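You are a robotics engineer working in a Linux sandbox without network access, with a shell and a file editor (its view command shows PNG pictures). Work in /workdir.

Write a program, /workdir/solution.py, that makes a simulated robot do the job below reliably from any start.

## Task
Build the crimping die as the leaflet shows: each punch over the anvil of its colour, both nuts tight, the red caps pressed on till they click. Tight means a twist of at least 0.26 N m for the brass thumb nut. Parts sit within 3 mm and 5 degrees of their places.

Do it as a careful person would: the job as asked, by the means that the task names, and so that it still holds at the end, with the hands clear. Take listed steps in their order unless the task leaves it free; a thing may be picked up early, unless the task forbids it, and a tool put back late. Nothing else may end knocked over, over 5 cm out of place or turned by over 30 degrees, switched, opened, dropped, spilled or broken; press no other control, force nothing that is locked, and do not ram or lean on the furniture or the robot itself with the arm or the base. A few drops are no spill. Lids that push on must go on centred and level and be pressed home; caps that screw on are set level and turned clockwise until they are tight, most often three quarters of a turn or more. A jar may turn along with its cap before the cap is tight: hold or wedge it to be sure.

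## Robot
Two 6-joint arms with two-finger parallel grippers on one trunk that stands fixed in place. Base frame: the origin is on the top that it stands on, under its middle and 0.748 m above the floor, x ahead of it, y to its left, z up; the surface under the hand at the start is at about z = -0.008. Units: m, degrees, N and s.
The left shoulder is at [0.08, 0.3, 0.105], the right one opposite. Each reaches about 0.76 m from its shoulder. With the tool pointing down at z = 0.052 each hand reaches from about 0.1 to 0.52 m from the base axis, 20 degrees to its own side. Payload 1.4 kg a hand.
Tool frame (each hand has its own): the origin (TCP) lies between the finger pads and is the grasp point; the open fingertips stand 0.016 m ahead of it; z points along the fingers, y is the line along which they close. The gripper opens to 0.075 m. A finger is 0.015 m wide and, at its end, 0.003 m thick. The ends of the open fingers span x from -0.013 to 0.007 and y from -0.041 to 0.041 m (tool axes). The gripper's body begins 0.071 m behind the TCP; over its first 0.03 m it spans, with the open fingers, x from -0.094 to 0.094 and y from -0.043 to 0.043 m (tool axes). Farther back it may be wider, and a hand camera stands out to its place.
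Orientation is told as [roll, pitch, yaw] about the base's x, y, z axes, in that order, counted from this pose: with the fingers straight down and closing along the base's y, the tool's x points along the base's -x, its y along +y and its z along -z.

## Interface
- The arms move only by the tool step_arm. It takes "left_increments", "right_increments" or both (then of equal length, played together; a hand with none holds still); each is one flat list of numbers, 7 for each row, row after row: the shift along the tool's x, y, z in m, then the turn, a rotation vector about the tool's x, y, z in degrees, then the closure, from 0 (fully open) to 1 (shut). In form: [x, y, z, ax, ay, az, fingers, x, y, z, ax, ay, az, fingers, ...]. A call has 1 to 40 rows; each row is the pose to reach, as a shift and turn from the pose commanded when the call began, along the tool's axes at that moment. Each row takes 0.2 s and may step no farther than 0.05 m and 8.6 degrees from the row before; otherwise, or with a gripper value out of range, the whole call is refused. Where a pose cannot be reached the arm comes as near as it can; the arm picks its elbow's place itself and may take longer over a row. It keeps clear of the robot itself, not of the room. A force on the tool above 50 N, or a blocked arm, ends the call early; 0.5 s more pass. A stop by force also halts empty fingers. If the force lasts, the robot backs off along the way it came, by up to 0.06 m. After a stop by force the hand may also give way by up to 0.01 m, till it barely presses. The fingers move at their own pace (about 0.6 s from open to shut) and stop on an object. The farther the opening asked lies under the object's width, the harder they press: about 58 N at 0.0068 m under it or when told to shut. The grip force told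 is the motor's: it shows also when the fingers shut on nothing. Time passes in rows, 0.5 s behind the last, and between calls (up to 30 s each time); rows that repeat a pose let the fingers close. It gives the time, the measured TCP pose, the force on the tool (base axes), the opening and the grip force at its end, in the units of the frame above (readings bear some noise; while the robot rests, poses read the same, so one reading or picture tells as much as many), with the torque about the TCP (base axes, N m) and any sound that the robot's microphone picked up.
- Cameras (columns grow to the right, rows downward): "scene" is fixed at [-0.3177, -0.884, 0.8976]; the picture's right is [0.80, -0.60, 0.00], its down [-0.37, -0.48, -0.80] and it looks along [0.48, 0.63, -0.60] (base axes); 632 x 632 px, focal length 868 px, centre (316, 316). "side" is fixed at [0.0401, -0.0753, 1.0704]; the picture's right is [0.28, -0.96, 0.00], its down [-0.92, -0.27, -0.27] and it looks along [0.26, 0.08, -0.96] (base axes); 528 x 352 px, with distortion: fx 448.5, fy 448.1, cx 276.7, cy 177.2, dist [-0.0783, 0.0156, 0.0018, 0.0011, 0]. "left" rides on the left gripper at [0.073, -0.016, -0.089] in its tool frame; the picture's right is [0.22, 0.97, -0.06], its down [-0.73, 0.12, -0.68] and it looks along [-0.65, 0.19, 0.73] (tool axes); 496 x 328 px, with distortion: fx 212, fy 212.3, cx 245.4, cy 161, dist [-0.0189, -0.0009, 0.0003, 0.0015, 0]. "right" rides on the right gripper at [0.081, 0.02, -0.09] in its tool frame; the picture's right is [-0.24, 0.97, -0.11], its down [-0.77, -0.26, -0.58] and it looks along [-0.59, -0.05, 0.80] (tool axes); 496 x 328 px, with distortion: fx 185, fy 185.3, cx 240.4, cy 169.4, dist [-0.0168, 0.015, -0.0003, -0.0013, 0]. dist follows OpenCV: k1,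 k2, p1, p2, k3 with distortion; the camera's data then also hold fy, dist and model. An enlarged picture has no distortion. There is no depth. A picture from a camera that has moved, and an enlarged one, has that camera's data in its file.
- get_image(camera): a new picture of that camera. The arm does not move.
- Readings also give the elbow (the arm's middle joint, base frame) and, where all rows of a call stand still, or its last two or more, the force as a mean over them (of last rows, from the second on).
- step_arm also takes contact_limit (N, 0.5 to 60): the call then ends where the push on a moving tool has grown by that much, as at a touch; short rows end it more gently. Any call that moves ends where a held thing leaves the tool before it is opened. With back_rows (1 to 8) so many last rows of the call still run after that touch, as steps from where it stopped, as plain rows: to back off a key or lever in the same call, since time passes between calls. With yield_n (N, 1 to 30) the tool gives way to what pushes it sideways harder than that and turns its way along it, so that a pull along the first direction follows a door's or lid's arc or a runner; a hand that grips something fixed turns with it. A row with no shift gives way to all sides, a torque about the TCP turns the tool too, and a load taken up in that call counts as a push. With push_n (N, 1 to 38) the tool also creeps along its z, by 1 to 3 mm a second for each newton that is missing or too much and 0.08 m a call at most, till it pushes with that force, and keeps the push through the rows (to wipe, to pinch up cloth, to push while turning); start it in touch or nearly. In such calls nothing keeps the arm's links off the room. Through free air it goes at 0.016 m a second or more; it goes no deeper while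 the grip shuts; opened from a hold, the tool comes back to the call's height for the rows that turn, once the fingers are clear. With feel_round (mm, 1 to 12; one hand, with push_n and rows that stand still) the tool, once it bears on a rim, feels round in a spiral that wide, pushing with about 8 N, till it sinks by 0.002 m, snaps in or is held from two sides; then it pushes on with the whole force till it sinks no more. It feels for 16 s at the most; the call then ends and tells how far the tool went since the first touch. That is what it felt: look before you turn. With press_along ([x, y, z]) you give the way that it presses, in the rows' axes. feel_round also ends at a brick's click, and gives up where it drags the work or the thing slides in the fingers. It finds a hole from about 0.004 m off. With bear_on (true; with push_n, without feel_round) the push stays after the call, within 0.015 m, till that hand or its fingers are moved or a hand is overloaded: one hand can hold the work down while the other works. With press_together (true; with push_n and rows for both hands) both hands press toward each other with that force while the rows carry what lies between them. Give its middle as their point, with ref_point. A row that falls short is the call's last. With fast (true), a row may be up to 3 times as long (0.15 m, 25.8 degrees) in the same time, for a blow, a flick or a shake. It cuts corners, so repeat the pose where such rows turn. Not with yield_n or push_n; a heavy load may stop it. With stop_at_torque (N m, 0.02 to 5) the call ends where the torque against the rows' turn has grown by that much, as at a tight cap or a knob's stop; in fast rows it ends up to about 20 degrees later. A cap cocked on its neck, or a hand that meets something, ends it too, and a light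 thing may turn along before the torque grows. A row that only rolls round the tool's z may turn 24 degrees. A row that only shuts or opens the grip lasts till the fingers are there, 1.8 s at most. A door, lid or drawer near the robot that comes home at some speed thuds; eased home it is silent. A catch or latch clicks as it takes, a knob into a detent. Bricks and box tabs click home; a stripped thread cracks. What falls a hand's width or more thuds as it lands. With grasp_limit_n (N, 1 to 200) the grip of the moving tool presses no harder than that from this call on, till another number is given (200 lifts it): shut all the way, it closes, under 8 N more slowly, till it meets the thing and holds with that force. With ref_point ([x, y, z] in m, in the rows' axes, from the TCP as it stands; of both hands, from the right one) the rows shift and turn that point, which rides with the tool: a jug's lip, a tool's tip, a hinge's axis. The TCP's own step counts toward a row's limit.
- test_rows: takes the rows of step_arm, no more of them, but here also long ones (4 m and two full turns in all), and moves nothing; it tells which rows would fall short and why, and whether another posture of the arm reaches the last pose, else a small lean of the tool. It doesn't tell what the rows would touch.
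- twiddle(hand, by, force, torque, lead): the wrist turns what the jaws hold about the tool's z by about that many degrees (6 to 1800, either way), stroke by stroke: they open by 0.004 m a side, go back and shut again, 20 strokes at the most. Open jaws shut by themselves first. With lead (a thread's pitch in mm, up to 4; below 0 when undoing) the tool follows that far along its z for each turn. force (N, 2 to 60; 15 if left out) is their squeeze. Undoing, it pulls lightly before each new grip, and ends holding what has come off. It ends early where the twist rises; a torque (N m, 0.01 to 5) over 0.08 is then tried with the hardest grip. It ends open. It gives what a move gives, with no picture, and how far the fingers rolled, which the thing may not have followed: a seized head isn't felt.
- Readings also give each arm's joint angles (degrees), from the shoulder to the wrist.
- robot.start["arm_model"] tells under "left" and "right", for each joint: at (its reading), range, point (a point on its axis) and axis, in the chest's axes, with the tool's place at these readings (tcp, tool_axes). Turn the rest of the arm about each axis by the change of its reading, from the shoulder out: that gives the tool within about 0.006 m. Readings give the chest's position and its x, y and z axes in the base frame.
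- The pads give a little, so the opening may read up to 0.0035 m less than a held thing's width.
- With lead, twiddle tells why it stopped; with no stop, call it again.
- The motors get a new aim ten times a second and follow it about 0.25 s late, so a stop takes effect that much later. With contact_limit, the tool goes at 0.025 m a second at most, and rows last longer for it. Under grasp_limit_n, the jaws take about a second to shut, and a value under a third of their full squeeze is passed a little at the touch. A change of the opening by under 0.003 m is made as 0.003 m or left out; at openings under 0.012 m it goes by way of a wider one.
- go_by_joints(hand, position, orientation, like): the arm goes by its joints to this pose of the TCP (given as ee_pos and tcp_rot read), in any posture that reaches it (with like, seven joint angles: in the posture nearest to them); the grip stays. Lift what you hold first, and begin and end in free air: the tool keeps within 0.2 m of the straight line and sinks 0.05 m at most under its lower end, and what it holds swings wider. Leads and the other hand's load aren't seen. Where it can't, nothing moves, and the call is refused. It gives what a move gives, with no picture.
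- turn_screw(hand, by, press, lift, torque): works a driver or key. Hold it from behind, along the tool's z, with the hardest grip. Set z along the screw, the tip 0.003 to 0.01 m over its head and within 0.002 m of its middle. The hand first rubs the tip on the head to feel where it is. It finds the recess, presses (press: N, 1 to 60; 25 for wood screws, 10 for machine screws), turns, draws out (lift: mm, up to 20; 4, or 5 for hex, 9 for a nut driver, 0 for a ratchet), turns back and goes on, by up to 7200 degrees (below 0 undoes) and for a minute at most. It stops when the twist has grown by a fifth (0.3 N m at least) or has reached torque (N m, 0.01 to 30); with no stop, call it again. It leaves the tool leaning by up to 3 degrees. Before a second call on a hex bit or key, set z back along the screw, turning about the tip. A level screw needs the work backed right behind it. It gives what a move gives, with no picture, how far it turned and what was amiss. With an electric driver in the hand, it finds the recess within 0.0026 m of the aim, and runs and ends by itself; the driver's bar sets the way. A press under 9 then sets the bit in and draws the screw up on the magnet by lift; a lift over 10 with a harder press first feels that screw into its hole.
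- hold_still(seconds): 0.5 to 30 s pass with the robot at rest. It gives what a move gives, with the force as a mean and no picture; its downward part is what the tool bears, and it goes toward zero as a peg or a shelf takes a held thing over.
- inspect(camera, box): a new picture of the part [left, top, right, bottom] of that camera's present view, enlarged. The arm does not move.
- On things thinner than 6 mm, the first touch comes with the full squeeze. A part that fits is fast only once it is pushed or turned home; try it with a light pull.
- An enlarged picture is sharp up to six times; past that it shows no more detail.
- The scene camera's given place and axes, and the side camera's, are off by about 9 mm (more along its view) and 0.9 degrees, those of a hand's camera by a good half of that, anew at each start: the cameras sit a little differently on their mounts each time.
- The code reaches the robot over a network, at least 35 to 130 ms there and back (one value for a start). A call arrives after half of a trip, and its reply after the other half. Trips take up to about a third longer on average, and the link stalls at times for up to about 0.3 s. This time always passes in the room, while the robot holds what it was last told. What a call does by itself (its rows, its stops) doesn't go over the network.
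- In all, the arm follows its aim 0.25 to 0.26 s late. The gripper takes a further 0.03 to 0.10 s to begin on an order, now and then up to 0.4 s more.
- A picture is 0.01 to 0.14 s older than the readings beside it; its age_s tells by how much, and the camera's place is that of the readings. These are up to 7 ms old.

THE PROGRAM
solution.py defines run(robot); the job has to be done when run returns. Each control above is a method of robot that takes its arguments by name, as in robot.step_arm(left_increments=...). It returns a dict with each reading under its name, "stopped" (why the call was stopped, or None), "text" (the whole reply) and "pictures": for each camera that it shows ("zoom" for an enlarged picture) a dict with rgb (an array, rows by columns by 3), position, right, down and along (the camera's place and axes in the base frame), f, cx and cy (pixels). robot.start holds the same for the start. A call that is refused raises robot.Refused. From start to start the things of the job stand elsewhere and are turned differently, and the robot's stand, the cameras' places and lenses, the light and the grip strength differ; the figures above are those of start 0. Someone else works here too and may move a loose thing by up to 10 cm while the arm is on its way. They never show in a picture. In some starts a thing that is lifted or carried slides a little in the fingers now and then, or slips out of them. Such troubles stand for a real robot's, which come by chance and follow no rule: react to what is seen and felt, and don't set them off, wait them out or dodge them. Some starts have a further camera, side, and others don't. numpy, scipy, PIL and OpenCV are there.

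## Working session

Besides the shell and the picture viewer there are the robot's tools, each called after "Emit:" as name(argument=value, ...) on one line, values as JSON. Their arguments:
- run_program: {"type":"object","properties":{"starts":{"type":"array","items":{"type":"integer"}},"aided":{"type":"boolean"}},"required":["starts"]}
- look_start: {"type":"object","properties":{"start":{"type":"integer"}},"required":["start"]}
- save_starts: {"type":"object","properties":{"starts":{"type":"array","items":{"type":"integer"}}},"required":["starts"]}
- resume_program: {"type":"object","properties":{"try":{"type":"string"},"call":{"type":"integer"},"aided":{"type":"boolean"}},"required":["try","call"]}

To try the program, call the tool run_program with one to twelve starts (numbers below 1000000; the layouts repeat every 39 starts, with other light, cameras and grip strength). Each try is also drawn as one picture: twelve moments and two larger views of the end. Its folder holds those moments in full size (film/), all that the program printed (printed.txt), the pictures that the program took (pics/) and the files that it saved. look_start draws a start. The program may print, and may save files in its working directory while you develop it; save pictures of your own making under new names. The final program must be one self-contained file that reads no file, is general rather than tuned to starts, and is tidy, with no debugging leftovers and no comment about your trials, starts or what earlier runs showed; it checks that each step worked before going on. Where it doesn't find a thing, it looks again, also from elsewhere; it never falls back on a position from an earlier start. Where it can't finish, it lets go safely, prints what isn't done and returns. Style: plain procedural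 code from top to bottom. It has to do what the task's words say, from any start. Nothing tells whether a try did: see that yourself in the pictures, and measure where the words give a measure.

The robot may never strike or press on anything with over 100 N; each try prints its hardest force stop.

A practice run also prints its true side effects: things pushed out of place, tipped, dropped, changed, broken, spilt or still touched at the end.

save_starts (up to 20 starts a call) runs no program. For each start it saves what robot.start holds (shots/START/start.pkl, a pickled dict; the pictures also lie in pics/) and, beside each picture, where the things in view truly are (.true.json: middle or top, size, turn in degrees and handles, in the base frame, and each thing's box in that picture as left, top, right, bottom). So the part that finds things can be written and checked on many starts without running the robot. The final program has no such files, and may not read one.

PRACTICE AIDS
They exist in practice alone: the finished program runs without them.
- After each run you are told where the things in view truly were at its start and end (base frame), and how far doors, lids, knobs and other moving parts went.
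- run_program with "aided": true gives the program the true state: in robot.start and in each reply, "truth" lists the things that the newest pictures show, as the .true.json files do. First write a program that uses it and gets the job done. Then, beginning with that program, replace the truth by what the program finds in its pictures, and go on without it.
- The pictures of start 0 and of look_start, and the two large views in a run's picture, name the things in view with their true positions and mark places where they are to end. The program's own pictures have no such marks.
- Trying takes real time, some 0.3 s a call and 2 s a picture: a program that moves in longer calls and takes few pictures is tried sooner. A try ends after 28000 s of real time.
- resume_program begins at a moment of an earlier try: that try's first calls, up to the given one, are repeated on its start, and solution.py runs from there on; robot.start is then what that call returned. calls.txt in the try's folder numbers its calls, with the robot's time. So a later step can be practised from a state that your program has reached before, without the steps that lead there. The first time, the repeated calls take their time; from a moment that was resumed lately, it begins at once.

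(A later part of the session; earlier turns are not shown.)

```bash
cd /workdir && cat src/a_geometry.py src/b_shapes.py
```

```text
"""Builds the crimping die.

The arms calibrate themselves on the die shoe, find the parts by fitting their
edges in the hand cameras' pictures, and set them in the leaflet's order.
Poses are 4 x 4 matrices in a world frame whose plane z = 0 is the bench top.
Shapes are drawn in millimetres; everything else is in metres and radians.
"""
from functools import lru_cache
from types import SimpleNamespace

import cv2
import numpy as np
from numpy.linalg import inv, norm
from scipy.spatial import ConvexHull
from scipy.spatial.transform import Rotation

S = SimpleNamespace()


# ---------------------------------------------------------------- poses

def turn(axis, angle):
    angle = np.asarray(angle, float)
    i, j = (axis + 1) % 3, (axis + 2) % 3
    T = np.zeros(angle.shape + (4, 4))
    T[..., axis, axis] = T[..., 3, 3] = 1
    T[..., i, i] = T[..., j, j] = np.cos(angle)
    T[..., j, i] = np.sin(angle)
    T[..., i, j] = -np.sin(angle)
    return T


def shift(x=0.0, y=0.0, z=0.0):
    p = np.stack(np.broadcast_arrays(x, y, z), -1)
    T = np.tile(np.eye(4), p.shape[:-1] + (1, 1))
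    T[..., :3, 3] = p
    return T


def scaled(s):
    return np.diag([s, s, s, 1.0])


def vec(T):
    """A pose as its shift and rotation vector."""
    return np.concatenate([T[..., :3, 3], Rotation.from_matrix(T[..., :3, :3]).as_rotvec()], -1)


def unvec(v):
    v = np.array(v, float)
    T = shift(v[..., 0], v[..., 1], v[..., 2])
    T[..., :3, :3] = Rotation.from_rotvec(v[..., 3:]).as_matrix()
    return T


def flat(x, y, yaw=0.0):
    return shift(x, y) @ turn(2, yaw)


def yaw_of(T):
    return np.arctan2(T[1, 0] - T[0, 1], T[0, 0] + T[1, 1])


def tilt_of(T):
    return np.arctan2(norm(T[:2, 2]), T[2, 2])


def apply(T, p):
    return p @ np.swapaxes(T[..., :3, :3], -1, -2) + (T[:3, 3] if T.ndim == 2 else T[..., None, :3, 3])


def lever(T):
    """Turns a small shift and turn of the frame T, along its own axes, into those of its parent."""
    R, p = T[:3, :3], T[:3, 3]
    return np.block([[R, np.cross(p, R.T).T], [0 * R, R]])


def unit(v):
    return v / (norm(v, axis=-1, keepdims=True) + 1e-12)


# ---------------------------------------------------------------- the arms

SIDE = {"left": 1, "right": -1}
OTHER = {"left": "right", "right": "left"}
UPPER_ARM, FOREARM, WRIST, CRANK = 0.264, 0.25224, 0.074, np.radians(103.76)
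DOWN = np.diag([-1.0, 1, -1, 1])
TOOL = DOWN @ shift(0.044, 0, 0.1663)
JOINT_LOW = np.radians([-148, -88, 34, -88, -88, -118])
JOINT_HIGH = np.radians([148, 118, 175, 88, 88, 118])
STIFFNESS = np.array([80, 80, 80, 10, 10, 10.0])
SAG = np.radians([0, 1.15, 1.25, 5.0, 6.7, 0])
# How far an arm's foot (6), its joint zeros (5) and its camera (6) may be off.
ERROR_SPREAD = np.r_[0.012, 0.006, 0.006, np.radians([0.5, 0.7, 0.7, 0.7, 0.7, 4, 3, 3]),
                     0.004, 0.004, 0.006, np.radians([0.5, 0.5, 0.5])]


def foot(hand):
    return shift(0.06, 0.3 * SIDE[hand], 0.1051)


def links(hand, q):
    """Frames of shoulder, elbow, wrist and tool at joint angles q."""
    a = np.moveaxis(np.asarray(q), -1, 0)
    shoulder = foot(hand) @ turn(2, a[0]) @ shift(0.02)
    elbow = shoulder @ turn(1, a[1]) @ shift(z=UPPER_ARM)
    wrist = elbow @ turn(1, a[2] - CRANK) @ shift(FOREARM) @ turn(1, a[3] + CRANK - np.pi)
    tool = wrist @ shift(z=-WRIST) @ turn(0, a[4]) @ turn(2, a[5]) @ TOOL
    return shoulder, elbow, wrist, tool


def solve_arm(hand, T):
    """Joint angles for a tool pose as the robot reads it; out of range if it is too far."""
    M = inv(foot(hand)) @ T @ inv(TOOL)
    swing = np.arctan2(M[..., 1, 3], M[..., 0, 3])
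    M = turn(2, -swing) @ M
    pitch = np.arctan2(M[..., 0, 2], M[..., 2, 2])
    r = M[..., 0, 3] - 0.02 + WRIST * np.sin(pitch)
    z = M[..., 2, 3] + WRIST * np.cos(pitch)
    c = (UPPER_ARM ** 2 + r * r + z * z - FOREARM ** 2) / (2 * UPPER_ARM * np.hypot(r, z))
    lift = np.arctan2(r, z) - np.arccos(np.clip(c, -1, 1))
    bend = np.arctan2(UPPER_ARM * np.cos(lift) - z, r - UPPER_ARM * np.sin(lift)) + CRANK - lift
    bend = np.where(c > 0.99, -1, bend)
    return np.stack([swing, lift, bend, pitch + np.pi - lift - bend,
                     -np.arcsin(np.clip(M[..., 1, 2], -1, 1)),
                     np.arctan2(M[..., 1, 0], M[..., 1, 1])], -1)


def joint_room(q):
    """Degrees left to the nearest joint limit, or till the wrist nears the arm's own axis."""
    out = UPPER_ARM * np.sin(q[..., 1]) + FOREARM * np.cos(q[..., 1] + q[..., 2] - CRANK) - 0.04
    return np.degrees(np.minimum(np.minimum(q - JOINT_LOW, JOINT_HIGH - q).min(-1), out / UPPER_ARM))


def sag(q):
    """How far the joints give under the arm's weight, by each one's lever."""
    a = np.moveaxis(q, -1, 0)
    pitch = a[1] + a[2] + a[3] - np.pi
    fore = FOREARM * np.cos(a[1] + a[2] - CRANK)
    return SAG * np.stack([0 * fore, UPPER_ARM * np.sin(a[1]) + fore, fore - WRIST * np.sin(pitch),
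                           -(WRIST + 0.04 * np.cos(a[4])) * np.sin(pitch),
                           -0.04 * np.sin(a[4]) * np.cos(pitch), 0 * fore], -1)


def mount(hand, errors):
    return shift(z=0.006) @ foot(hand) @ unvec(errors[:6]) @ inv(foot(hand))


def true_links(hand, q, errors=None):
    errors = S.errors[hand] if errors is None else errors
    return mount(hand, errors) @ np.array(links(hand, q + np.r_[0, errors[6:11]] + sag(q)))


def true_tool(hand, q, errors=None):
    return true_links(hand, q, errors)[3]


def joints_for(hand, T):
    """The joint readings at which the tool truly stands at T."""
    errors = S.errors[hand]
    q = solve_arm(hand, inv(mount(hand, errors)) @ T) - np.r_[0, errors[6:11]]
    return q - sag(q - sag(q))


def lens(hand, errors=None):
    """The hand camera's pose in its tool's frame."""
    return S.bracket[hand] @ unvec((S.errors[hand] if errors is None else errors)[11:])


def read_tool(hand):
    T = shift(*S.reading[hand + "_ee_pos"])
    T[:3, :3] = Rotation.from_euler("xyz", S.reading[hand + "_tcp_rot"], degrees=True).as_matrix()
    return T @ DOWN


def joints_now(hand):
    return solve_arm(hand, read_tool(hand))


def tool_now(hand):
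    return true_tool(hand, joints_now(hand))


def joints_aimed(hand):
    return solve_arm(hand, S.aim[hand])


def tool_aimed(hand):
    return true_tool(hand, joints_aimed(hand))


def opening(hand):
    return S.reading[hand + "_width"]


def jacobian(hand, q):
    """How the tool shifts and turns, in the base's axes, with each joint."""
    T, moved = links(hand, q)[3], links(hand, q + 1e-5 * np.eye(6))[3]
    return np.c_[(moved - T)[:, :3, 3], vec(moved @ inv(T))[:, 3:]].T / 1e-5


# ---------------------------------------------------------------- shapes

def rect(hx, hy, z, x=0, y=0):
    return np.array([[x - hx, y - hy, z], [x + hx, y - hy, z], [x + hx, y + hy, z], [x - hx, y + hy, z]], float)


def ring(r, z, x=0, y=0):
    a = np.arange(32) * np.pi / 16
    return np.stack([x + 1.003 * r * np.cos(a), y + 1.003 * r * np.sin(a), np.full(32, float(z))], 1)


def box(hx, hy, z0, z1, x=0, y=0, ends=(1, 1)):
    return rect(hx, hy, z0, x, y), rect(hx, hy, z1, x, y), ends


def cone(r0, r1, z0, z1, x=0, y=0, ends=(1, 1)):
    return ring(r0, z0, x, y), ring(r1, z1, x, y), ends


def post(r, z0, z1, chamfer, x=0, y=0):
    return [cone(r, r, z0, z1 - chamfer, x, y), cone(r, r - chamfer, z1 - chamfer, z1, x, y, (0, 1))]


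def both(make):
    return make(-1) + make(1)


def shape(solids, rims=(), step=1.0, wire=0.0):
    """Edge samples, hull planes and collision blocks of convex solids with holes' rims.

    A solid is its lower and upper polygon and whether each shows as an edge.
    With wire, the rims are the middle lines of wire of that radius.
    """
    edges, hulls, blocks = [], [], []
    up = np.array([0, 0, 1.0])
    for low, high, ends in solids:
        low2, high2 = np.roll(low, -1, 0), np.roll(high, -1, 0)
        side = unit(np.cross(high2 - low, high - low2))
        corners, normals = np.vstack([low, high]) / 1000, np.vstack([side, up, -up])
        hulls.append(np.c_[normals, (corners @ normals.T).max(0)])
        half = np.ptp(corners, axis=0) / 2
        blocks.append((shift(*corners.min(0) + half), half, half[0] * (len(low) > 4)))
        for i in range(len(low)):
            edges += [(low[i], low2[i], side[i], -up, True, 0)] * ends[0]
            edges += [(high[i], high2[i], side[i], up, True, 0)] * ends[1]
            edges += [(low[i], high[i], side[i], side[i - 1], len(low) == 4, 0)]
    for rim in rims:
        edges += [(a, b, up, up, True, w) for w in sorted({wire, -wire}) for a, b in zip(rim, np.roll(rim, -1, 0))]
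    a, b, n1, n2, sharp, thick = (np.array(column) for column in zip(*edges))
    count = np.maximum(1, np.round(norm(b - a, axis=1) / step)).astype(int)
    k = np.repeat(np.arange(len(count)), count)
    t = np.concatenate([(np.arange(n) + 0.5) / n for n in count])
    corners = [np.vstack(solid[:2]) / 1000 for solid in solids]
    lowest, highest = np.vstack(corners).min(0), np.vstack(corners).max(0)
    return SimpleNamespace(
        points=(a[k] + (b - a)[k] * t[:, None]) / 1000, steps=((b - a) / count[:, None])[k] / 1000,
        n1=n1[k], n2=n2[k], sharp=sharp[k], wire=thick[k] / 1000, hulls=hulls, blocks=blocks,
        corners=corners, rims=[rim / 1000 for rim in rims], middle=(lowest + highest) / 2,
        size=highest - lowest, radius=norm(np.vstack(corners) - (lowest + highest) / 2, axis=1).max())


def anvil(blade):
    return shape([(rect(6.5, 9.5, 0), rect(7.95, 10.97, 1.5), (1, 0)), box(7.95, 10.97, 1.5, 22.1),
                  (rect(7.95, 10.97, 22.1), rect(blade, 6.97, 28.15), (0, 1)), box(blade, 6.97, 28.15, 31.95, ends=(0, 1))])


def punch(tip):
    return shape([(rect(tip, 5.5, 0.15), rect(4.93, 6.96, 8.1), (1, 0)), box(4.93, 6.96, 8.1, 30.45, ends=(0, 0)),
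                  box(7.9, 10.85, 30.45, 40.85)])


PILLAR, POCKET, STUD, PIN, PIN_ROW = 68, 14, 36, 24, -34
PINS = both(lambda g: post(2.48, 20, 29, 1, g * PIN, PIN_ROW))
SHAPES = {
    "shoe": shape([box(89.7, 47.78, 0.35, 19.7)] + PINS + both(lambda g: post(7.97, 20, 100, 2, g * PILLAR)),
                  both(lambda g: [rect(8.9, 11.85, 19.7, g * POCKET)]), 2),
    "black anvil": anvil(1.45),
    "gold anvil": anvil(2.52),
    "guide": shape([box(31.95, 6.97, 0.4, 13.95)] + both(lambda g: [box(1.1, 6.95, 13.95, 17.9, g * x) for x in (9.5, 18.5)]),
                   both(lambda g: [ring(3.13, 13.95, g * PIN)])),
    "collar": shape([cone(13, 13, 0.45, 17.5)], [ring(8.55, 17.5)]),
    "spring": shape([cone(13.3, 13.3, 4, 28, ends=(0, 0))], [ring(11.15, 31.6), ring(11.15, 2.4)], wire=2.24),
    "plate": shape([box(83.83, 19.8, 0.35, 15.7)] + both(lambda g: post(2.95, 16, 42, 1, g * STUD)),
                   both(lambda g: [ring(8.7, 15.7, g * PILLAR), rect(5.6, 7.57, 15.7, g * POCKET)]), 1.5),
    "black punch": punch(2.9),
    "gold punch": punch(3.95),
    "bridge": shape([box(45.9, 13.9, 12.1, 17.85), cone(4, 4, 18, 24, ends=(0, 0)), cone(9, 9, 24.2, 27.6)]
                    + both(lambda g: [box(9.9, 13.9, 0.3, 12.1, g * STUD, ends=(1, 0))]),
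                    both(lambda g: [ring(3.65, 17.85, g * STUD)])),
    "nut": shape([cone(6.5, 6.5, 0, 6.5, ends=(1, 0)), cone(12.2, 12.2, 6.5, 17.6)], [ring(3.47, 17.6)]),
    "cap": shape(post(12, 0.35, 14, 2)),
    "block": shape([box(42, 26, 0, 38)], step=2),
}
SHAPES["spring"].blocks = [(shift(z=0.017), np.array([0.0134, 0.0134, 0.017]), 0.0134)]


ROUND = ("collar", "spring", "nut", "cap")


@lru_cache(maxsize=None)
def rests_of(kind):
    """The poses in which a thing can lie on the bench with its middle over the origin, upright first."""
    form, rests = SHAPES[kind], [np.eye(4)]
    faces = ConvexHull(np.vstack(form.corners)).equations
    downs = [(0, -1, 0)] + [(-1, 0, 0)] * (kind not in ROUND + ("plate", "bridge"))
    for down in [] if kind == "shoe" else downs + [(0, 0, 1)] * (kind not in ("collar", "spring") and "anvil" not in kind):
        face = faces[np.argmax(faces[:, :3] @ down / -(faces @ np.r_[form.middle, 1]))]
        axis = np.cross(face[:3], [0, 0, -1]) + [1e-6, 0, 0]
        rest = shift(z=-face[3]) @ unvec(np.r_[0, 0, 0, unit(axis) * np.arccos(np.clip(-face[2], -1, 1))])
        rests.append(shift(*-apply(rest, form.middle)[:2]) @ rest)
    return rests


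@lru_cache(maxsize=None)
def fingers(gap_mm):
    """The two fingers in the tool's frame; only their outlines show."""
    solids = []
    for g in (-1, 1):
        cuts = [rect((6.05 - back) / 2, (outer - inner) / 2, z, (6.05 + back) / 2, g * (gap_mm + outer + inner) / 2)
                for z, back, inner, outer in ((-59.2, -70.2, 3.7, 27.5), (-12, -29.7, 0.7, 7.7), (14.8, -5.9, -0.17, 2.9))]
        solids += [(cuts[0], cuts[1], (0, 0)), (cuts[1], cuts[2], (0, 1))]
    both_fingers = shape(solids)
    both_fingers.sharp[:] = False
    return both_fingers
```

```bash
cd /workdir && cat src/c_vision.py src/d_motion.py
```

```text
# ---------------------------------------------------------------- pictures and edge fitting

def camera_pose(data):
    T = shift(*data["position"])
    T[:3, :3] = Rotation.from_matrix(np.array([data["right"], data["down"], data["along"]]).T).as_matrix()
    return T


def take_picture(hand, window):
    """An undistorted picture of a window of the hand camera, with the arm's readings."""
    data = S.robot.inspect(camera=hand, box=[int(round(v)) for v in window])["pictures"]["zoom"]
    return SimpleNamespace(hand=hand, q=joints_now(hand), gap=opening(hand), rgb=data["rgb"], f=data["f"],
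                           centre=np.array([data["cx"], data["cy"]]) - 0.5,
                           size=np.array(data["rgb"].shape[1::-1]), maps={})


def picture_of(hand, points, margin):
    """A picture just wide enough for these points and a margin, or None if they are out of view."""
    data = S.cameras[hand]
    size = np.array(data["rgb"].shape[1::-1])
    P = apply(inv(tool_now(hand) @ lens(hand)), points)
    depth = np.maximum(P[:, 2:], 0.02)
    u, pad = P[:, :2] / depth * data["f"] + [data["cx"], data["cy"]], margin / depth * data["f"]
    low, high = np.maximum((u - pad).min(0), 0), np.minimum((u + pad).max(0), size)
    if (high - low < 12).any():
        return None
    half = size * np.clip(((high - low) / size).max(), 1 / 6, 1) / 2
    middle = np.clip((low + high) / 2, half, size - half)
    return take_picture(hand, np.r_[middle - half, middle + half])


def eye(pic):
    return true_tool(pic.hand, pic.q) @ lens(pic.hand)


def project(pic, P):
    return P[..., :2] / np.maximum(P[..., 2:], 1e-3) * pic.f + pic.centre


def on_plane(pic, u, z):
    """Where the rays of pixels u meet the level plane at height z."""
    C = eye(pic)
    rays = np.concatenate([(u - pic.centre) / pic.f, np.ones_like(u[..., :1])], -1) @ C[:3, :3].T
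    return C[:3, 3] + rays * ((z - C[2, 3]) / np.minimum(rays[..., 2:], -1e-3))


def inside(pic, u, border=3):
    return ((u > border) & (u < pic.size - 1 - border)).all(-1)


def sample(image, u):
    u = u.astype(np.float32)
    return cv2.remap(image, u[..., 0], u[..., 1], cv2.INTER_LINEAR, borderMode=cv2.BORDER_REPLICATE)


def log_image(pic):
    if "log" not in pic.maps:
        pic.maps["log"] = np.log(cv2.GaussianBlur(pic.rgb.astype(np.float32), (0, 0), 0.7) + 40)
    return pic.maps["log"]


def edge_maps(pic, level):
    """How clearly an edge of each of twelve directions runs through each pixel."""
    if level not in pic.maps:
        image = log_image(pic)
        for _ in range(level):
            image = cv2.pyrDown(image)
        gx, gy = cv2.Sobel(image, -1, 1, 0) / 8, cv2.Sobel(image, -1, 0, 1) / 8
        xx, xy, yy = (gx * gx).sum(2), (gx * gy).sum(2), (gy * gy).sum(2)
        angles = np.arange(12, dtype=np.float32) * np.float32(np.pi / 12)
        g = [np.sqrt(abs(xx * c * c + 2 * xy * c * s + yy * s * s)) for c, s in zip(np.cos(angles), np.sin(angles))]
        maps = [np.maximum(g[i] - 1.5 * g[i - 6] - 0.004, 0) / (g[i] + 0.04) for i in range(12)]
        pic.maps[level] = np.array([np.pad(cv2.GaussianBlur(m, (0, 0), 0.6), 1) * 255 for m in maps], np.uint8)
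    return pic.maps[level]


def hidden(hulls, viewpoint, points, grow):
    """Which points lie behind or in any of the convex hulls."""
    result = np.zeros(len(points), bool)
    for hull in hulls:
        rate = (points - viewpoint) @ hull[:, :3].T
        entering = rate < 0
        t = (hull[:, 3] + grow - hull[:, :3] @ viewpoint) / np.where(entering, rate - 1e-12, rate + 1e-12)
        result |= np.where(entering, t, 0).max(1, initial=0) < np.where(entering, 1, t).min(1, initial=1)
    return result


def edge_points(form, T, idx):
    p = form.points[idx]
    if form.wire.any():
        p = p + form.wire[idx, None] * unit(np.cross(form.steps[idx], p - inv(T)[:3, 3]))
    return p


def visible(form, T, screens=()):
    """The edge samples that show, for a shape at T in the camera's frame."""
    viewpoint = inv(T)[:3, 3]
    v = unit(viewpoint - form.points)
    a, b = (v * form.n1).sum(1), (v * form.n2).sum(1)
    idx = np.flatnonzero(np.where(form.sharp, np.maximum(a, b) > 0.03, a * b < 0))
    idx = idx[~hidden(form.hulls, viewpoint, edge_points(form, T, idx), -1e-4)]
    for other, place, grow in screens:
        idx = idx[~hidden(other.hulls, inv(place)[:3, 3], apply(inv(place) @ T, edge_points(form, T, idx)), grow)]
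    return idx


def finger_screen(pic, grow=0.0008):
    return fingers(round(pic.gap * 2000) / 2), inv(lens(pic.hand)), grow


def outline(pic, form, T, idx):
    """Edge samples in space and in the picture, with their normals and lengths there."""
    P = apply(T, edge_points(form, T, idx))
    u = project(pic, P)
    along = project(pic, P + form.steps[idx] @ T[:3, :3].T) - u
    return P, u, unit(along)[:, ::-1] * [1, -1], norm(along, axis=1)


def slide_search(pic, form, T, reach, level, screens=()):
    """Slides the shape over the picture by up to reach pixels; gives the best score and pose."""
    maps, k = edge_maps(pic, level), 2 ** level
    steps = np.arange(-int(reach / k + 1), int(reach / k + 1) + 1)
    idx = visible(form, T, screens)
    if len(idx) < 12:
        return 0.0, T
    P, u, normal, length = outline(pic, form, T, idx[::len(idx) // 250 + 1])
    weight = length * P[:, 2] ** 2 / norm(P, axis=1)
    direction = np.round(np.arctan2(normal[:, 1], normal[:, 0]) * 12 / np.pi).astype(int) % 12
    cell = np.round(u / k).astype(int) + 1
    x = np.clip(cell[:, :1] + steps, 0, maps.shape[2] - 1)
    y = np.clip(cell[:, 1:] + steps, 0, maps.shape[1] - 1)
    scores = np.tensordot((weight / weight.sum() / 255).astype(np.float32),
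                          maps[direction[:, None, None], y[:, :, None], x[:, None, :]], 1)
    row, column = np.unravel_index(scores.argmax(), scores.shape)
    middle = P.mean(0)
    moved = middle + np.array([steps[column], steps[row], 0]) * k / pic.f * middle[2]
    return float(scores[row, column]), unvec(np.r_[0, 0, 0, np.cross(unit(middle), unit(moved))]) @ T


def edge_offsets(pic, u, normal, reach):
    """How far along each normal the likeliest edge lies, and how much it counts."""
    s = np.arange(-np.ceil(reach) - 2, np.ceil(reach) + 3)
    profile = sample(log_image(pic), u[:, None] + normal[:, None] * s[:, None])
    slope = norm(np.exp(profile[:, 2:]) - np.exp(profile[:, :-2]), axis=2)
    a, b, c = slope[:, :-2], slope[:, 1:-1], slope[:, 2:]
    contrast = norm(profile[:, 3:-1] - profile[:, 1:-3], axis=2) / 2 * ((b >= a) & (b > c))
    best = np.arange(len(u)), (contrast / (contrast + 0.08) * np.exp(-(s[2:-2] / reach) ** 2)).argmax(1)
    offset = s[2:-2][best[1]] + np.clip((a - c)[best] / np.minimum(2 * (a - 2 * b + c)[best], -1e-6), -0.5, 0.5)
    weight = contrast[best] ** 2 / (contrast[best] ** 2 + 0.025 ** 2)
    return offset, weight * inside(pic, u + normal * offset[:, None])


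def within(millimetres, degrees):
    """A prior on a pose: how far it may shift along and turn about each of its own axes."""
    return np.diag(np.r_[np.full(3, 0.001) * millimetres, np.full(3, np.pi / 180) * degrees] ** -2)


def fit_edges(pic, form, T, reach, screens=(), prior=within(20, 12), expected=None):
    """Draws the shape onto the picture's edges. Gives its pose, how well that is
    pinned down (info) and the share of its edges that were found (quality)."""
    start = T if expected is None else expected
    for n, r in enumerate([r for r in reach * 0.75 ** np.arange(12) if r > 2.5] + [2.5] * 3):
        if n % 2 == 0:
            idx = visible(form, T, screens)
        P, u, normal, length = outline(pic, form, T, idx)
        length = np.minimum(length / 8, 1) * inside(pic, u)
        if np.count_nonzero(length) < 12:
            return SimpleNamespace(T=start, info=prior, quality=0.0, shown=0.0)
        offset, weight = edge_offsets(pic, u, normal, r)
        G = np.c_[normal, -(normal * P[:, :2]).sum(1) / P[:, 2]] * pic.f / P[:, 2:] @ T[:3, :3]
        J, drift, step = np.c_[G, np.cross(form.points[idx], G)], vec(inv(start) @ T), np.zeros(6)
        for _ in range(4):
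            w = length * weight / (1 + ((offset - J @ step) / (0.35 * r)) ** 2) ** 2
            info = (J.T * w) @ J + prior
            step = np.linalg.solve(info, (J.T * w) @ offset - prior @ drift)
        T = T @ unvec(step)
    found = (length * weight * (abs(offset - J @ step) < 1.2)).sum()
    return SimpleNamespace(T=T, info=info, quality=found / length.sum(),
                           shown=np.count_nonzero(length) / max(len(visible(form, T)), 1))


def pose_of(thing):
    for hand in SIDE:
        if S.held[hand] is thing:
            return tool_now(hand) @ S.in_hand[hand]
    return thing.pose


def corners_of(thing):
    return apply(pose_of(thing), np.vstack(SHAPES[thing.kind].corners) * S.scale)


def middle_of(thing):
    return apply(pose_of(thing), SHAPES[thing.kind].middle * S.scale)


def screens_for(pic, thing):
    """The fingers and those other things that may stand before this one."""
    view = inv(eye(pic))
    target, screens = apply(view, middle_of(thing)), [finger_screen(pic)]
    for other in S.things:
        at = apply(view, middle_of(other))
        span = SHAPES[other.kind].radius / norm(at) + SHAPES[thing.kind].radius / norm(target)
        if other is not thing and norm(unit(at) - unit(target)) < span:
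            screens.append((SHAPES[other.kind], view @ pose_of(other) @ scaled(S.scale), 0.0006))
    return screens


def fit_thing(pic, thing, doubt, prior):
    """Fits a thing within doubt of where it is believed to be; the fit gets its pose in the world."""
    form, screens = SHAPES[thing.kind], screens_for(pic, thing)
    expected = inv(eye(pic)) @ pose_of(thing) @ scaled(S.scale)
    per_metre = pic.f / norm(apply(expected, form.middle))
    level = int(np.clip(np.log2(per_metre * 0.0008), 0, 3))
    T = slide_search(pic, form, expected, doubt * per_metre, level, screens)[1] if doubt else expected
    fit = fit_edges(pic, form, T, 4 + 0.0008 * per_metre, screens, prior, expected)
    fit.pose, fit.pic = eye(pic) @ fit.T @ scaled(1 / S.scale), pic
    return fit


def look_at(hand, thing, doubt, prior):
    pic = picture_of(hand, corners_of(thing), doubt + 0.003)
    if pic is None:
        return SimpleNamespace(quality=0.0, shown=0.0)
    return fit_thing(pic, thing, doubt, prior)


# ---------------------------------------------------------------- keeping clear

PARKED = 0.8


def upright_block(x, y, hx, hy, height, rounding=0.0):
    return shift(x, y, height / 2), np.array([hx, hy, height / 2]), rounding


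def robot_blocks():
    """The robot's mast and the feet of its arms, as (pose, half size, rounding)."""
    blocks = [upright_block(0, 0, 0.062, 0.062, 0.065, 0.062), upright_block(0, 0, 0.05, 0.05, 0.12, 0.05),
              (shift(-0.11, 0, 0.39) @ turn(1, -0.36), np.array([0.034, 0.034, 0.32]), 0.034)]
    for hand in SIDE:
        x, y = (mount(hand, S.errors[hand]) @ foot(hand))[:2, 3]
        blocks += [upright_block(x, y, 0.046, 0.101, 0.01), upright_block(x, y, 0.042, 0.042, 0.07, 0.04),
                   (shift(x, y, 0.115), np.array([0.058, 0.058, 0.045]), 0.058)]
    return blocks


def blocks_of(thing):
    return [(thing.pose @ shift(*T[:3, 3] * (S.scale - 1)) @ T, half * S.scale, rounding * S.scale)
            for T, half, rounding in SHAPES[thing.kind].blocks]


def obstacles(hand, but=(), parked=False):
    """All that this hand has to keep clear of, with the other arm as it stands or parked."""
    blocks = robot_blocks() + S.unexplored
    for thing in S.things:
        if not any(thing is other for other in (*but, *S.held.values())):
            blocks += blocks_of(thing)
    other = OTHER[hand]
    q = folded(SIDE[other] * PARKED) if parked else joints_aimed(other)
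    centres, radii = arm_balls(other, q[None], opening(other))
    blocks += [(shift(*c), np.full(3, r + 0.015), r + 0.015) for c, r in zip(centres[0], radii) if r > 0.017]
    return blocks + [(true_tool(other, q) @ shift(-0.04, 0, -0.035), np.array([0.07, 0.08, 0.07]), 0.03)]


@lru_cache(maxsize=None)
def gripper_balls(gap_mm):
    """Balls (x, y, z, radius) that cover the fingers and the gripper's body."""
    balls = []
    for z in (15.5, 11, 6, 0, -6, -12, -20, -28, -38, -48, -58):
        back, thick = np.interp(z, [-58, -44, 16], [-94, -61, -5]), np.interp(z, [-58, -12, 16], [25, 7.5, 3])
        for x in np.linspace(6.5, back, int((6.5 - back) / (7 if z > -15 else 12)) + 2):
            balls += [(x, g * (gap_mm / 2 + y), z, 0) for g in (-1, 1) for y in (0, thick)]
    balls += [(x, y, -77, 15) for x in np.linspace(-82, -5, 6) for y in np.linspace(-32, 32, 5)]
    balls += [(-44, 0, z, 33) for z in (-108, -138, -166)] + [(-78, 0, -102, 16)]
    return np.array(balls) / 1000


def arm_balls(hand, qs, gap):
    """Centres and radii of the balls that cover an arm, for each of the postures qs."""
    shoulder, elbow, wrist, tool = true_links(hand, qs)
    camera = apply(lens(hand), np.array([0, 0, -0.013]))
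    balls = np.vstack([gripper_balls(round(gap * 1000)), np.r_[camera, 0.019],
                       np.linspace([0, 0, -0.115, 0.009], np.r_[camera, 0.009], 6)])
    parts, radii = [apply(tool, balls[:, :3])], [balls[:, 3]]
    parts.append(apply(wrist, np.array([[0, 0, 0], [0.06, 0, -WRIST]])))
    radii.append([0.048, 0.043])
    for a, b, shares in ((elbow, wrist, (0, 0.2, 0.4, 0.6, 0.8)), (shoulder, elbow, (0.5, 0.75))):
        parts.append(np.stack([a[:, :3, 3] + t * (b - a)[:, :3, 3] for t in shares], 1))
        radii.append([0.05] * len(shares))
    return np.concatenate(parts, 1), np.concatenate(radii)


def distance_to(blocks, points, radii, most=0.03):
    """For each row of points, the least gap between its balls and the blocks, up to most."""
    gaps = np.full(len(points), most)
    low, high = (points - radii[:, None]).min(1) - most, (points + radii[:, None]).max(1) + most
    for T, half, rounding in blocks:
        span = abs(T[:3, :3]) @ half
        near = np.flatnonzero(((low < T[:3, 3] + span) & (high > T[:3, 3] - span)).all(1))
        if len(near):
            d = abs((points[near] - T[:3, 3]) @ T[:3, :3]) - half + [rounding, rounding, 0]
            across = np.hypot(np.maximum(d[..., 0], 0), np.maximum(d[..., 1], 0)) - rounding
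            across += np.minimum(np.maximum(d[..., 0], d[..., 1]), 0)
            gap = np.hypot(np.maximum(across, 0), np.maximum(d[..., 2], 0))
            gap += np.minimum(np.maximum(across, d[..., 2]), 0)
            gaps[near] = np.minimum(gaps[near], (gap - radii).min(1))
    return gaps


def clearance(hand, qs, blocks, gap, load=None):
    """The least gap between the arm, with the points of its load, and the blocks or the bench."""
    points, radii = arm_balls(hand, qs, gap)
    points, radii = points[:, :-2], radii[:-2]
    if load is not None:
        points = np.concatenate([points, apply(true_tool(hand, qs), load)], 1)
        radii = np.r_[radii, np.zeros(len(load))]
    return np.minimum(distance_to(blocks, points, radii), (points[..., 2] - radii).min(1))


def load_of(hand):
    """Points of the held part in the tool's frame."""
    thing = S.held[hand]
    return None if thing is None else apply(S.in_hand[hand], SHAPES[thing.kind].points[::6] * S.scale)


# ---------------------------------------------------------------- moving

def play(hand, aims, **options):
    """Moves through tool poses as the robot reads them. False if the robot stopped on the way."""
    aims = np.array(aims)
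    while len(aims):
        rows = vec(inv(S.aim[hand]) @ aims[:40])
        rows[:, 3:] = np.degrees(rows[:, 3:])
        n = int(np.argmax(np.r_[norm(rows[:, 3:], axis=1) > 150, True]))
        rows = np.c_[rows[:n], np.full(n, S.closure[hand])]
        S.reading = S.robot.step_arm(**{hand + "_increments": rows.ravel().tolist()}, **options)
        S.aim[hand], aims = aims[n - 1], aims[n:]
        if S.reading["stopped"]:
            S.stop = S.reading["stopped"]
            take_aim(hand)
            return False
    return True


def take_aim(hand):
    """Makes the pose where the tool stands the commanded one."""
    S.aim[hand] = read_tool(hand)
    try:
        S.reading = S.robot.go_by_joints(hand=hand, position=list(S.reading[hand + "_ee_pos"]),
                                         orientation=list(S.reading[hand + "_tcp_rot"]))
    except S.robot.Refused:
        pass


def joint_line(hand, q0, q1, step=0.04, angle=7.5):
    """Postures from q0 to q1, no more than a row's shift and turn apart."""
    fine = links(hand, np.linspace(q0, q1, 21))[3]
    rate = vec(inv(fine[:-1]) @ fine[1:]) * 20
    n = int(max(norm(rate[:, :3], axis=1).max() / step, np.degrees(norm(rate[:, 3:], axis=1).max()) / angle)) + 1
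    return np.linspace(q0, q1, n + 1)[1:]


def tool_line(A, B, step, angle=6.0):
    """Tool poses on the straight way from A to B."""
    way = vec(inv(A) @ B)
    n = int(max(norm(way[:3]) / step, np.degrees(norm(way[3:])) / angle)) + 1
    return A @ unvec(np.linspace(0, 1, n + 1)[1:, None] * way)


def follow(hand, poses, **options):
    """Moves the true tool through these poses."""
    qs = joints_for(hand, np.array(poses))
    if joint_room(qs).min() < -3:
        return False
    return play(hand, links(hand, np.clip(qs, JOINT_LOW, JOINT_HIGH))[3], **options)


def glide(hand, T, step=0.012, **options):
    return follow(hand, tool_line(tool_aimed(hand), T, step), **options)


def set_fingers(hand, gap):
    S.closure[hand] = float(np.clip(1 - gap / 0.075, 0, 1))
    return play(hand, [S.aim[hand]] * 2)


def raised(hand, q, by):
    """The posture that has the tool higher, leaning outward as far as that needs."""
    higher = joints_for(hand, shift(z=by) @ true_tool(hand, q))
    if higher[2] < JOINT_LOW[2]:
        higher = q - [0, by / 0.45, 0, 0, 0, 0]
    return np.clip(higher, JOINT_LOW + 0.02, JOINT_HIGH - 0.02)


def folded(swing, roll=0.0):
    return np.r_[swing, np.radians([-22, 92, 76, 0]), roll]


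def find_way(hand, q0, q1, blocks):
    """Postures that lead from q0 to q1 clear of everything, or None. Ways are grown from both ends till two meet."""
    gap, load = max(opening(hand), 0.075 * (1 - S.closure[hand])), load_of(hand)
    ends = np.array([q0, q1])
    room_at_ends = clearance(hand, ends, blocks, gap, load)

    def free(a, b):
        fine = joint_line(hand, a, b, 0.01, 3)
        from_ends = norm(fine[:, None] - ends, axis=2) * 0.04
        wanted = np.minimum(0.014, (room_at_ends + from_ends).min(1) - 0.001)
        return all((clearance(hand, fine[part], blocks, gap, load) >= wanted[part]).all()
                   for part in (np.s_[::-6], np.s_[:]))

    def length(stops):
        return sum(len(joint_line(hand, a, b, 0.01, 3)) + 1 for a, b in zip(stops, stops[1:]))

    trees, tried = [[[q0]], [[q1]]], set()
    for n in range(-1, 40):
        for tree, q in zip(trees, ends) if n >= 0 else ():
            way = tree[-1] if n < 6 else tree[S.random.integers(len(tree))]
            if n < 6:
                new = ([raised(hand, q, by) for by in (0.025, 0.05, 0.09, 0.14)] + [folded(q[0], q[5]), folded(0)])[n]
            else:
                new = way[-1] + S.random.normal(0, 0.5, 6) * S.random.uniform(0.1, 1) * [1, 0.6, 0.6, 0.6, 0.3, 1]
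            if joint_room(new) > 0 and free(way[-1], new):
                tree.append([q, new] if free(q, new) else way + [new])
        routes = {(i, j): a + b[::-1] for i, a in enumerate(trees[0]) for j, b in enumerate(trees[1])}
        for i, j in sorted(set(routes) - tried, key=lambda key: length(routes[key]))[:12]:
            stops = routes[i, j]
            if free(trees[0][i][-1], trees[1][j][-1]):
                return np.vstack([joint_line(hand, a, b) for a, b in zip(stops, stops[1:])])
        tried = set(routes)
    return None


def travel(hand, q):
    """Goes to the posture q round whatever is in the way."""
    way = find_way(hand, joints_aimed(hand), q, obstacles(hand))
    if way is None:
        return False
    last = way[-2] if len(way) > 1 else joints_aimed(hand)
    return play(hand, links(hand, np.vstack([way[:-1], q + 0.3 * (last - q), q]))[3])


def park(hand):
    """Folds the arm out of the other's way."""
    q = folded(SIDE[hand] * PARKED)
    return abs(joints_aimed(hand) - q).max() < 0.01 or travel(hand, q)
```

```bash
cd /workdir && cat src/e_calibrate.py src/f_survey.py
```

```text
# ---------------------------------------------------------------- calibration

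def note_sighting(pic, fit, mark):
    """Keeps a fitted pose for the calibration; mark numbers what was seen, -1 is the fingers."""
    T = scaled(1 / norm(fit.T[:3, 0])) @ fit.T
    arm = lever(inv(fit.T) @ inv(lens(pic.hand)))
    play_in_joints = np.diag(np.square([0.0004] * 3 + [0.0018] * 3)) * (1 if mark >= 0 else 0.3)
    spread = 0.5 * inv(fit.info) + arm @ play_in_joints @ arm.T
    S.sightings.append(SimpleNamespace(hand=pic.hand, q=pic.q, T=T, mark=mark, whiten=inv(np.linalg.cholesky(spread))))


def new_mark(pose):
    S.marks = np.vstack([S.marks, [pose[0, 3], pose[1, 3], yaw_of(pose)]])
    return len(S.marks) - 1


def adjust():
    """Fits the arms' errors, the parts' scale and the marks' places to all sightings."""
    hands, qs, seen, mark, whiten = (np.array([getattr(s, key) for s in S.sightings])
                                     for key in ("hand", "q", "T", "mark", "whiten"))
    n = len(ERROR_SPREAD)
    unseen, first = inv(seen), 2 * n + 1

    def misses(x):
        expected = np.empty_like(seen)
        for k, hand in enumerate(SIDE):
            mine, errors = hands == hand, x[k * n:k * n + n]
            T = inv(true_tool(hand, qs[mine], errors)) @ flat(*x[first:].reshape(-1, 3)[mark[mine]].T)
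            T[mark[mine] < 0] = np.eye(4)
            expected[mine] = inv(lens(hand, errors)) @ T
        expected[mark >= 0, :3, 3] /= 1 + x[2 * n]
        return (whiten @ vec(unseen @ expected)[..., None])[..., 0]

    x = np.r_[S.errors["left"], S.errors["right"], S.scale - 1, S.marks.ravel()]
    stiffness = np.r_[1 / np.r_[ERROR_SPREAD, ERROR_SPREAD, 0.05] ** 2, np.zeros(S.marks.size)]
    for tolerance in (300, 60, 20, 8, 4, 4):
        r = misses(x)
        J = np.zeros(r.shape + x.shape)
        for i in range(first):
            J[..., i] = (misses(x + 1e-6 * (np.arange(len(x)) == i)) - r) / 1e-6
        for i in range(3):
            moved = x.copy()
            moved[first + i::3] += 1e-6
            J[np.arange(len(r)), :, first + 3 * np.maximum(mark, 0) + i] = (misses(moved) - r) / 1e-6
        w = np.repeat(1 / (1 + (r ** 2).sum(1) / tolerance ** 2), 6)
        J = J.reshape(-1, len(x))
        x = x - np.linalg.solve((J.T * w) @ J + np.diag(stiffness + 1), (J.T * w) @ r.ravel() + stiffness * x)
    S.errors = {"left": x[:n], "right": x[n:2 * n]}
    S.scale, S.marks = 1 + x[2 * n], x[first:].reshape(-1, 3)
    return norm(misses(x), axis=1)


def postures_seeing(hand, point, near, far, count=6000):
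    """Random postures whose camera has the point well in view, clear of the fingers."""
    qs = S.random.uniform(JOINT_LOW + 0.05, JOINT_HIGH - 0.05, (count, 6))
    toward = point[:2] - foot(hand)[:2, 3]
    qs[:, 0] = np.arctan2(toward[1], toward[0]) + S.random.uniform(-1.2, 1.2, count)
    qs[:, 1], qs[:, 4] = S.random.uniform(-0.6, 1.2, count), qs[:, 4] * 0.55
    qs[:, 3] = S.random.uniform(0.2, 1.5, count)
    qs[:, 2] = np.pi - qs[:, 1] - qs[:, 3] - S.random.uniform(-0.2, 1.0, count)
    C = true_tool(hand, qs) @ lens(hand)
    x, y, z = (inv(C) @ np.r_[point, 1]).T[:3]
    good = (z > near) & (z < far) & (abs(x) < 0.6 * z) & (y < -0.05 * z) & (y > -0.5 * z)
    return qs[good & (joint_room(qs) > 3) & (C[:, 2, 3] - point[2] > 0.4 * z)]


def in_plain_view(hand, q, point, blocks):
    camera = (true_tool(hand, q) @ lens(hand))[:3, 3]
    return distance_to(blocks, np.linspace(camera, point, 25)[None], np.zeros(25))[0] > 0.015


def calibrate(hand):
    """Looks at the shoe from many sides with this hand. Gives the pictures and fits."""
    shoe, form, views = S.shoe, SHAPES["shoe"], []
    far = max(0.36, norm(shoe.pose[:2, 3] - foot(hand)[:2, 3]) - 0.22)
    for roll in list(np.linspace(-1.9, 1.9, 9)) * 2:
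        if len(views) >= 9:
            break
        middle = apply(shoe.pose, np.array([0, 0, 0.04]))
        qs = postures_seeing(hand, middle, 0.15, far)
        qs = qs[np.argsort(abs(qs[:, 5] - roll) + S.random.uniform(0, 0.5, len(qs)))][:150]
        qs = qs[clearance(hand, qs, obstacles(hand), opening(hand)) > 0.015]
        if not any(in_plain_view(hand, q, middle, robot_blocks()) and travel(hand, q) for q in qs[:30]):
            continue
        doubt = 0.04 if len(views) < 4 else 0.015
        pic = picture_of(hand, apply(shoe.pose, np.vstack(form.corners)), doubt / 2)
        if pic is None:
            continue
        screens = [finger_screen(pic, 0.003)]
        guesses = inv(eye(pic)) @ shoe.pose @ turn(2, np.radians([-8, -4, 0, 4, 8])) @ scaled(S.scale)
        T = max((slide_search(pic, form, T, doubt * pic.f / T[2, 3], 2, screens) for T in guesses), key=lambda r: r[0])[1]
        fit = fit_edges(pic, form, fit_edges(pic, form, T, 14, screens, within(10, 0.6)).T, 6, screens)
        if fit.quality > 0.6 and fit.shown > 0.5:
            views.append((pic, fit))
            note_sighting(pic, fit, 0)
            adjust()
            shoe.pose = flat(*S.marks[0])
    return views


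def sight_fingers(hand):
    """Adds where the camera sees its own fingertips to the calibration."""
    for gap in (0.04, 0.075):
        set_fingers(hand, gap)
        tips = np.array([[0, g * gap / 2, z] for g in (-1, 1) for z in (0.016, -0.025)])
        pic = picture_of(hand, apply(tool_now(hand), tips), 0.012)
        form, T, _ = finger_screen(pic)
        fit = fit_edges(pic, form, slide_search(pic, form, T, 16, 1)[1], 6, (), within(5, 1.2))
        if fit.quality > 0.6:
            note_sighting(pic, fit, -1)


# ---------------------------------------------------------------- finding things

GREEN, GREY, GLARE, YELLOW, RED, BLUE, COIL, UNSEEN = range(8)
KINDS_BY_HUE = {(GREY,): ("black anvil", "black punch", "collar"), (GREY, GLARE): ("shoe", "guide", "bridge"),
                (YELLOW, GLARE): ("gold anvil", "gold punch", "nut"), (YELLOW,): ("block",),
                (RED,): ("cap",), (BLUE,): ("plate",), (COIL,): ("spring",)}
HUES = {kind: hue for hue, kinds in KINDS_BY_HUE.items() for kind in kinds}


def wide_picture(hand):
    """What the hand camera sees beyond its fingers, pieced together from enlarged pictures."""
    height, width = S.cameras[hand]["rgb"].shape[:2]
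    tiles = [take_picture(hand, [left, top, left + 0.375 * width, top + 0.375 * height])
             for top in (0, 0.28 * height) for left in np.linspace(0, 0.625 * width, 3)]
    pic = SimpleNamespace(**vars(tiles[1]))
    first = np.array([-tile.centre * pic.f / tile.f for tile in tiles])
    last = np.array([(tile.size - 1 - tile.centre) * pic.f / tile.f for tile in tiles])
    pic.centre = -np.array([first[::3, 0].max(), first[:3, 1].max()])
    pic.size = ([last[2::3, 0].min(), last[3:, 1].min()] + pic.centre).astype(int)
    total = 0
    for tile in tiles:
        k = pic.f / tile.f
        fade = np.outer(*[np.bartlett(n + 2)[1:-1] for n in tile.size[::-1]]).astype(np.float32)
        laid = cv2.warpAffine(np.dstack([tile.rgb, fade]), np.c_[k * np.eye(2), pic.centre - k * tile.centre],
                              tuple(pic.size.tolist()), flags=cv2.INTER_CUBIC, borderMode=cv2.BORDER_REPLICATE)
        weight = laid[..., 3:] ** 4
        total += np.dstack([laid[..., :3] * weight, weight])
    pic.rgb = np.clip(total[..., :3] / total[..., 3:] + 0.5, 0, 255).astype(np.uint8)
    return pic


def silhouette(pic, form, T):
    """The pixels that a shape covers when it stands at T in the camera's frame."""
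    mask = np.zeros(pic.size[::-1], np.uint8)
    for corners in form.corners:
        u = np.clip(project(pic, apply(T, corners)), -9999, 9999)
        cv2.fillConvexPoly(mask, cv2.convexHull(np.round(u).astype(np.int32)), 1)
    return mask


def morph(mask, operation, size):
    return cv2.morphologyEx(mask.astype(np.uint8), operation, cv2.getStructuringElement(cv2.MORPH_ELLIPSE, (size, size)))


def hues(pic):
    """Each pixel's colour class, with the fingers as the measure of grey. Springs are green but ridged."""
    if "hues" not in pic.maps:
        smooth = cv2.GaussianBlur(pic.rgb.astype(np.float32), (0, 0), 1)
        own = silhouette(pic, *finger_screen(pic)[:2])
        red, green, blue = np.log((smooth + 4) / (np.median(smooth[own > 0], axis=0) + 4)).transpose(2, 0, 1)
        r, b = red - green, blue - green
        hue = np.select([morph(own, cv2.MORPH_DILATE, 15) > 0, (r > 0.3) & (r > -3 * b), (b < -0.1) & (r - b > 0.27),
                         smooth[..., :2].min(2) > 215, (b > 0.2) & (r < -0.1), r < -0.25],
                        [UNSEEN, RED, YELLOW, GLARE, BLUE, GREEN], GREY)
        ridges = abs(green - cv2.GaussianBlur(green, (0, 0), 3)) > 0.06
        ridges &= morph(hue == GREEN, cv2.MORPH_ERODE, 11) > 0
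        hue[(morph(morph(ridges, cv2.MORPH_CLOSE, 17), cv2.MORPH_OPEN, 7) > 0) & (hue == GREEN)] = COIL
        pic.maps["hues"] = hue.astype(np.uint8)
    return pic.maps["hues"]


FOOT_PLATE = shape([box(48, 103, 0, 10)], step=50)


def patches(pic, kinds):
    """Patches on the bench in these kinds' colours that no known thing accounts for."""
    view, found = inv(eye(pic)), []
    known = [(FOOT_PLATE, flat(*(mount(hand, S.errors[hand]) @ foot(hand))[:2, 3])) for hand in SIDE]
    known += [(SHAPES[thing.kind], thing.pose @ scaled(S.scale)) for thing in S.things]
    taken = sum(silhouette(pic, form, view @ T) * ((view @ T)[2, 3] > 0.1) for form, T in known)
    free, bench = morph(taken, cv2.MORPH_DILATE, 7) == 0, morph(hues(pic) == GREEN, cv2.MORPH_DILATE, 15)
    for hue in {HUES[kind] for kind in kinds}:
        mask = morph(np.isin(hues(pic), hue) & free, cv2.MORPH_OPEN, 3)
        for contour in cv2.findContours(mask, cv2.RETR_LIST, cv2.CHAIN_APPROX_NONE)[0]:
            u = contour[:, 0]
            if cv2.contourArea(contour, True) < -100 and bench[u[:, 1], u[:, 0]].mean() > 0.5:
                at, sides, angle = cv2.minAreaRect(on_plane(pic, u, 0.02)[:, :2].astype(np.float32) * 1000)
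                ray = np.r_[at, 20] / 1000 - eye(pic)[:3, 3]
                found.append(SimpleNamespace(
                    pic=pic, hue=hue, at=np.array(at) / 1000, sides=np.sort(sides) / 1000, ray=ray / ray[2],
                    slant=norm(ray[:2] / ray[2]), yaw=np.radians(angle + 90 * (sides[1] > sides[0]))))
    return [patch for patch in found if patch.slant < 1.3]


def lying(rest, millimetres=(5, 5, 1.2), degrees=(0.5, 0.5, 6)):
    """The prior for a thing that rests on the bench so."""
    return lever(rest).T @ within(millimetres, degrees) @ lever(rest)


def guesses(patch, kinds):
    """The few things, each in its best pose, that look most like the patch."""
    pic, options = patch.pic, []
    view = inv(eye(pic))
    per_metre = pic.f / norm(apply(view, np.r_[patch.at, 0.02]))
    for kind in (kind for kind in kinds if HUES[kind] == patch.hue):
        form = SHAPES[kind]
        for rest in rests_of(kind):
            size = np.ptp(apply(rest, np.vstack(form.corners)), axis=0)
            sides = np.sort(size[:2])
            if (patch.sides < 0.6 * sides).any() or (patch.sides > 1.25 * sides + size[2] * patch.slant + 0.008).any():
                continue
            if kind in ROUND and abs(rest[2, 2]) > 0.9:
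                turns = [0]
            elif sides[1] > 0.05:
                turns = np.add.outer([0, 180], [-12, -6, 0, 6, 12]).ravel() + 90 * (size[1] > size[0])
            else:
                turns = range(0, 180 if abs(rest[2, 2]) > 0.9 else 360, 15)
            at = patch.at + patch.ray[:2] * (min(0.75 * size[2], 0.04) - 0.02)
            score, T = max((slide_search(pic, form, view @ flat(*at, patch.yaw + np.radians(a)) @ scaled(S.scale) @ rest,
                                         (0.006 + 0.3 * form.radius) * per_metre, 1 + (form.radius > 0.05),
                                         [finger_screen(pic)]) for a in turns), key=lambda option: option[0])
            options.append((score, kind, scaled(S.scale) @ rest @ scaled(1 / S.scale), T))
    things = []
    for score, kind, rest, T in sorted(options, key=lambda option: -option[0])[:4]:
        middle = SHAPES[kind].middle
        at = on_plane(pic, project(pic, apply(T, middle)), apply(rest, middle * S.scale)[2])
        if score > 0.15:
            pose = flat(*at[:2], yaw_of(eye(pic) @ T @ inv(rest))) @ rest
            things.append(SimpleNamespace(kind=kind, rest=rest, pose=pose))
    return things


def colour_share(fit, kind):
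    mask = silhouette(fit.pic, SHAPES[kind], fit.T) > 0
    seen = hues(fit.pic)[mask]
    return np.isin(seen, HUES[kind]).sum() / max((seen != UNSEEN).sum(), 1)


def judge(thing, pictures):
    """Refines a guess in the nearest pictures that show its place, and scores it from 0 to 1."""
    fits = []
    for pic in sorted(pictures, key=lambda pic: norm(eye(pic)[:3, 3] - middle_of(thing))):
        P = apply(inv(eye(pic)), middle_of(thing))
        if len(fits) < 4 and norm(P) < 0.62 and inside(pic, project(pic, P)):
            fit = fit_thing(pic, thing, 0.007, lying(thing.rest, (5, 5, 8 if thing.kind == "block" else 1.5)))
            if fit.shown > 0.5:
                fit.score = fit.quality * min(1, colour_share(fit, thing.kind) / 0.3)
                fits.append(fit)
    if not fits:
        return 0.0
    thing.dbg=[(round(f.quality,2),round(colour_share(f,thing.kind),2)) for f in fits]
    fits.sort(key=lambda fit: -fit.score)
    thing.pose = on_bench(fits[0].pose, thing.rest)
    return np.mean([fit.score for fit in fits[:3]])


def find_things(pictures, wanted):
    """Adds the things that the pictures show to the known ones. Gives the wanted kinds that are still missing."""
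    wanted = list(wanted)
    while wanted:
        tried, options = [], []
        for patch in sorted((p for pic in pictures for p in patches(pic, set(wanted))), key=lambda p: p.slant):
            near = [score for hue, at, score in tried if norm(at - patch.at) < 0.02 and (hue == patch.hue or score > 0.8)]
            things = guesses(patch, sorted(set(wanted))) if len(near) < 3 and max(near, default=0) <= 0.8 else []
            if things:
                options += [(judge(thing, pictures), thing) for thing in things]
                tried.append((patch.hue, patch.at, max(score for score, _ in options[-len(things):])))
        count = len(wanted)
        S.dbg=getattr(S,'dbg',[])+options
        for score, thing in sorted(options, key=lambda option: -option[0]):
            apart = distance_to([b for other in S.things for b in blocks_of(other)], middle_of(thing)[None, None], np.zeros(1))
            if score > 0.55 and thing.kind in wanted and apart[0] > 0.004:
                wanted.remove(thing.kind)
                S.things.append(thing)
        if len(wanted) == count:
            break
    return wanted


def sweep(hand):
    """Wide pictures of all the bench round this arm."""
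    pictures, side = [], SIDE[hand]
    park(OTHER[hand])
    for facing, swings in ((1, np.arange(-62, 130, 31)), (-1, np.arange(108, -60, -31))):
        for swing in swings:
            if travel(hand, np.radians([swing * side, 0, 82, 85, -14 * facing * side, 112 * facing * side])):
                pictures.append(wide_picture(hand))
    return pictures


def begin(robot):
    S.__dict__.clear()
    S.robot, S.reading, S.random = robot, robot.start, np.random.default_rng(0)
    S.errors = {hand: np.zeros(len(ERROR_SPREAD)) for hand in SIDE}
    S.cameras = robot.start["pictures"]
    S.bracket = {hand: inv(read_tool(hand)) @ camera_pose(S.cameras[hand]) for hand in SIDE}
    S.aim, S.grip, S.in_hand, S.closure, S.held = {}, {}, {}, dict.fromkeys(SIDE, 0.0), dict.fromkeys(SIDE)
    S.scale, S.sightings, S.marks, S.things = 1.0, [], np.zeros((0, 3)), []
    # Until the bench has been seen, the arms stay high over it, and higher still over its far side.
    S.unexplored = [upright_block(0, 0, 2, 2, 0.11), upright_block(1.48, 0, 1, 2, 0.16), upright_block(1.54, 0, 1, 2, 0.3)]
    for hand in SIDE:
        take_aim(hand)
        play(hand, links(hand, joint_line(hand, joints_aimed(hand), folded(0)))[3])
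```

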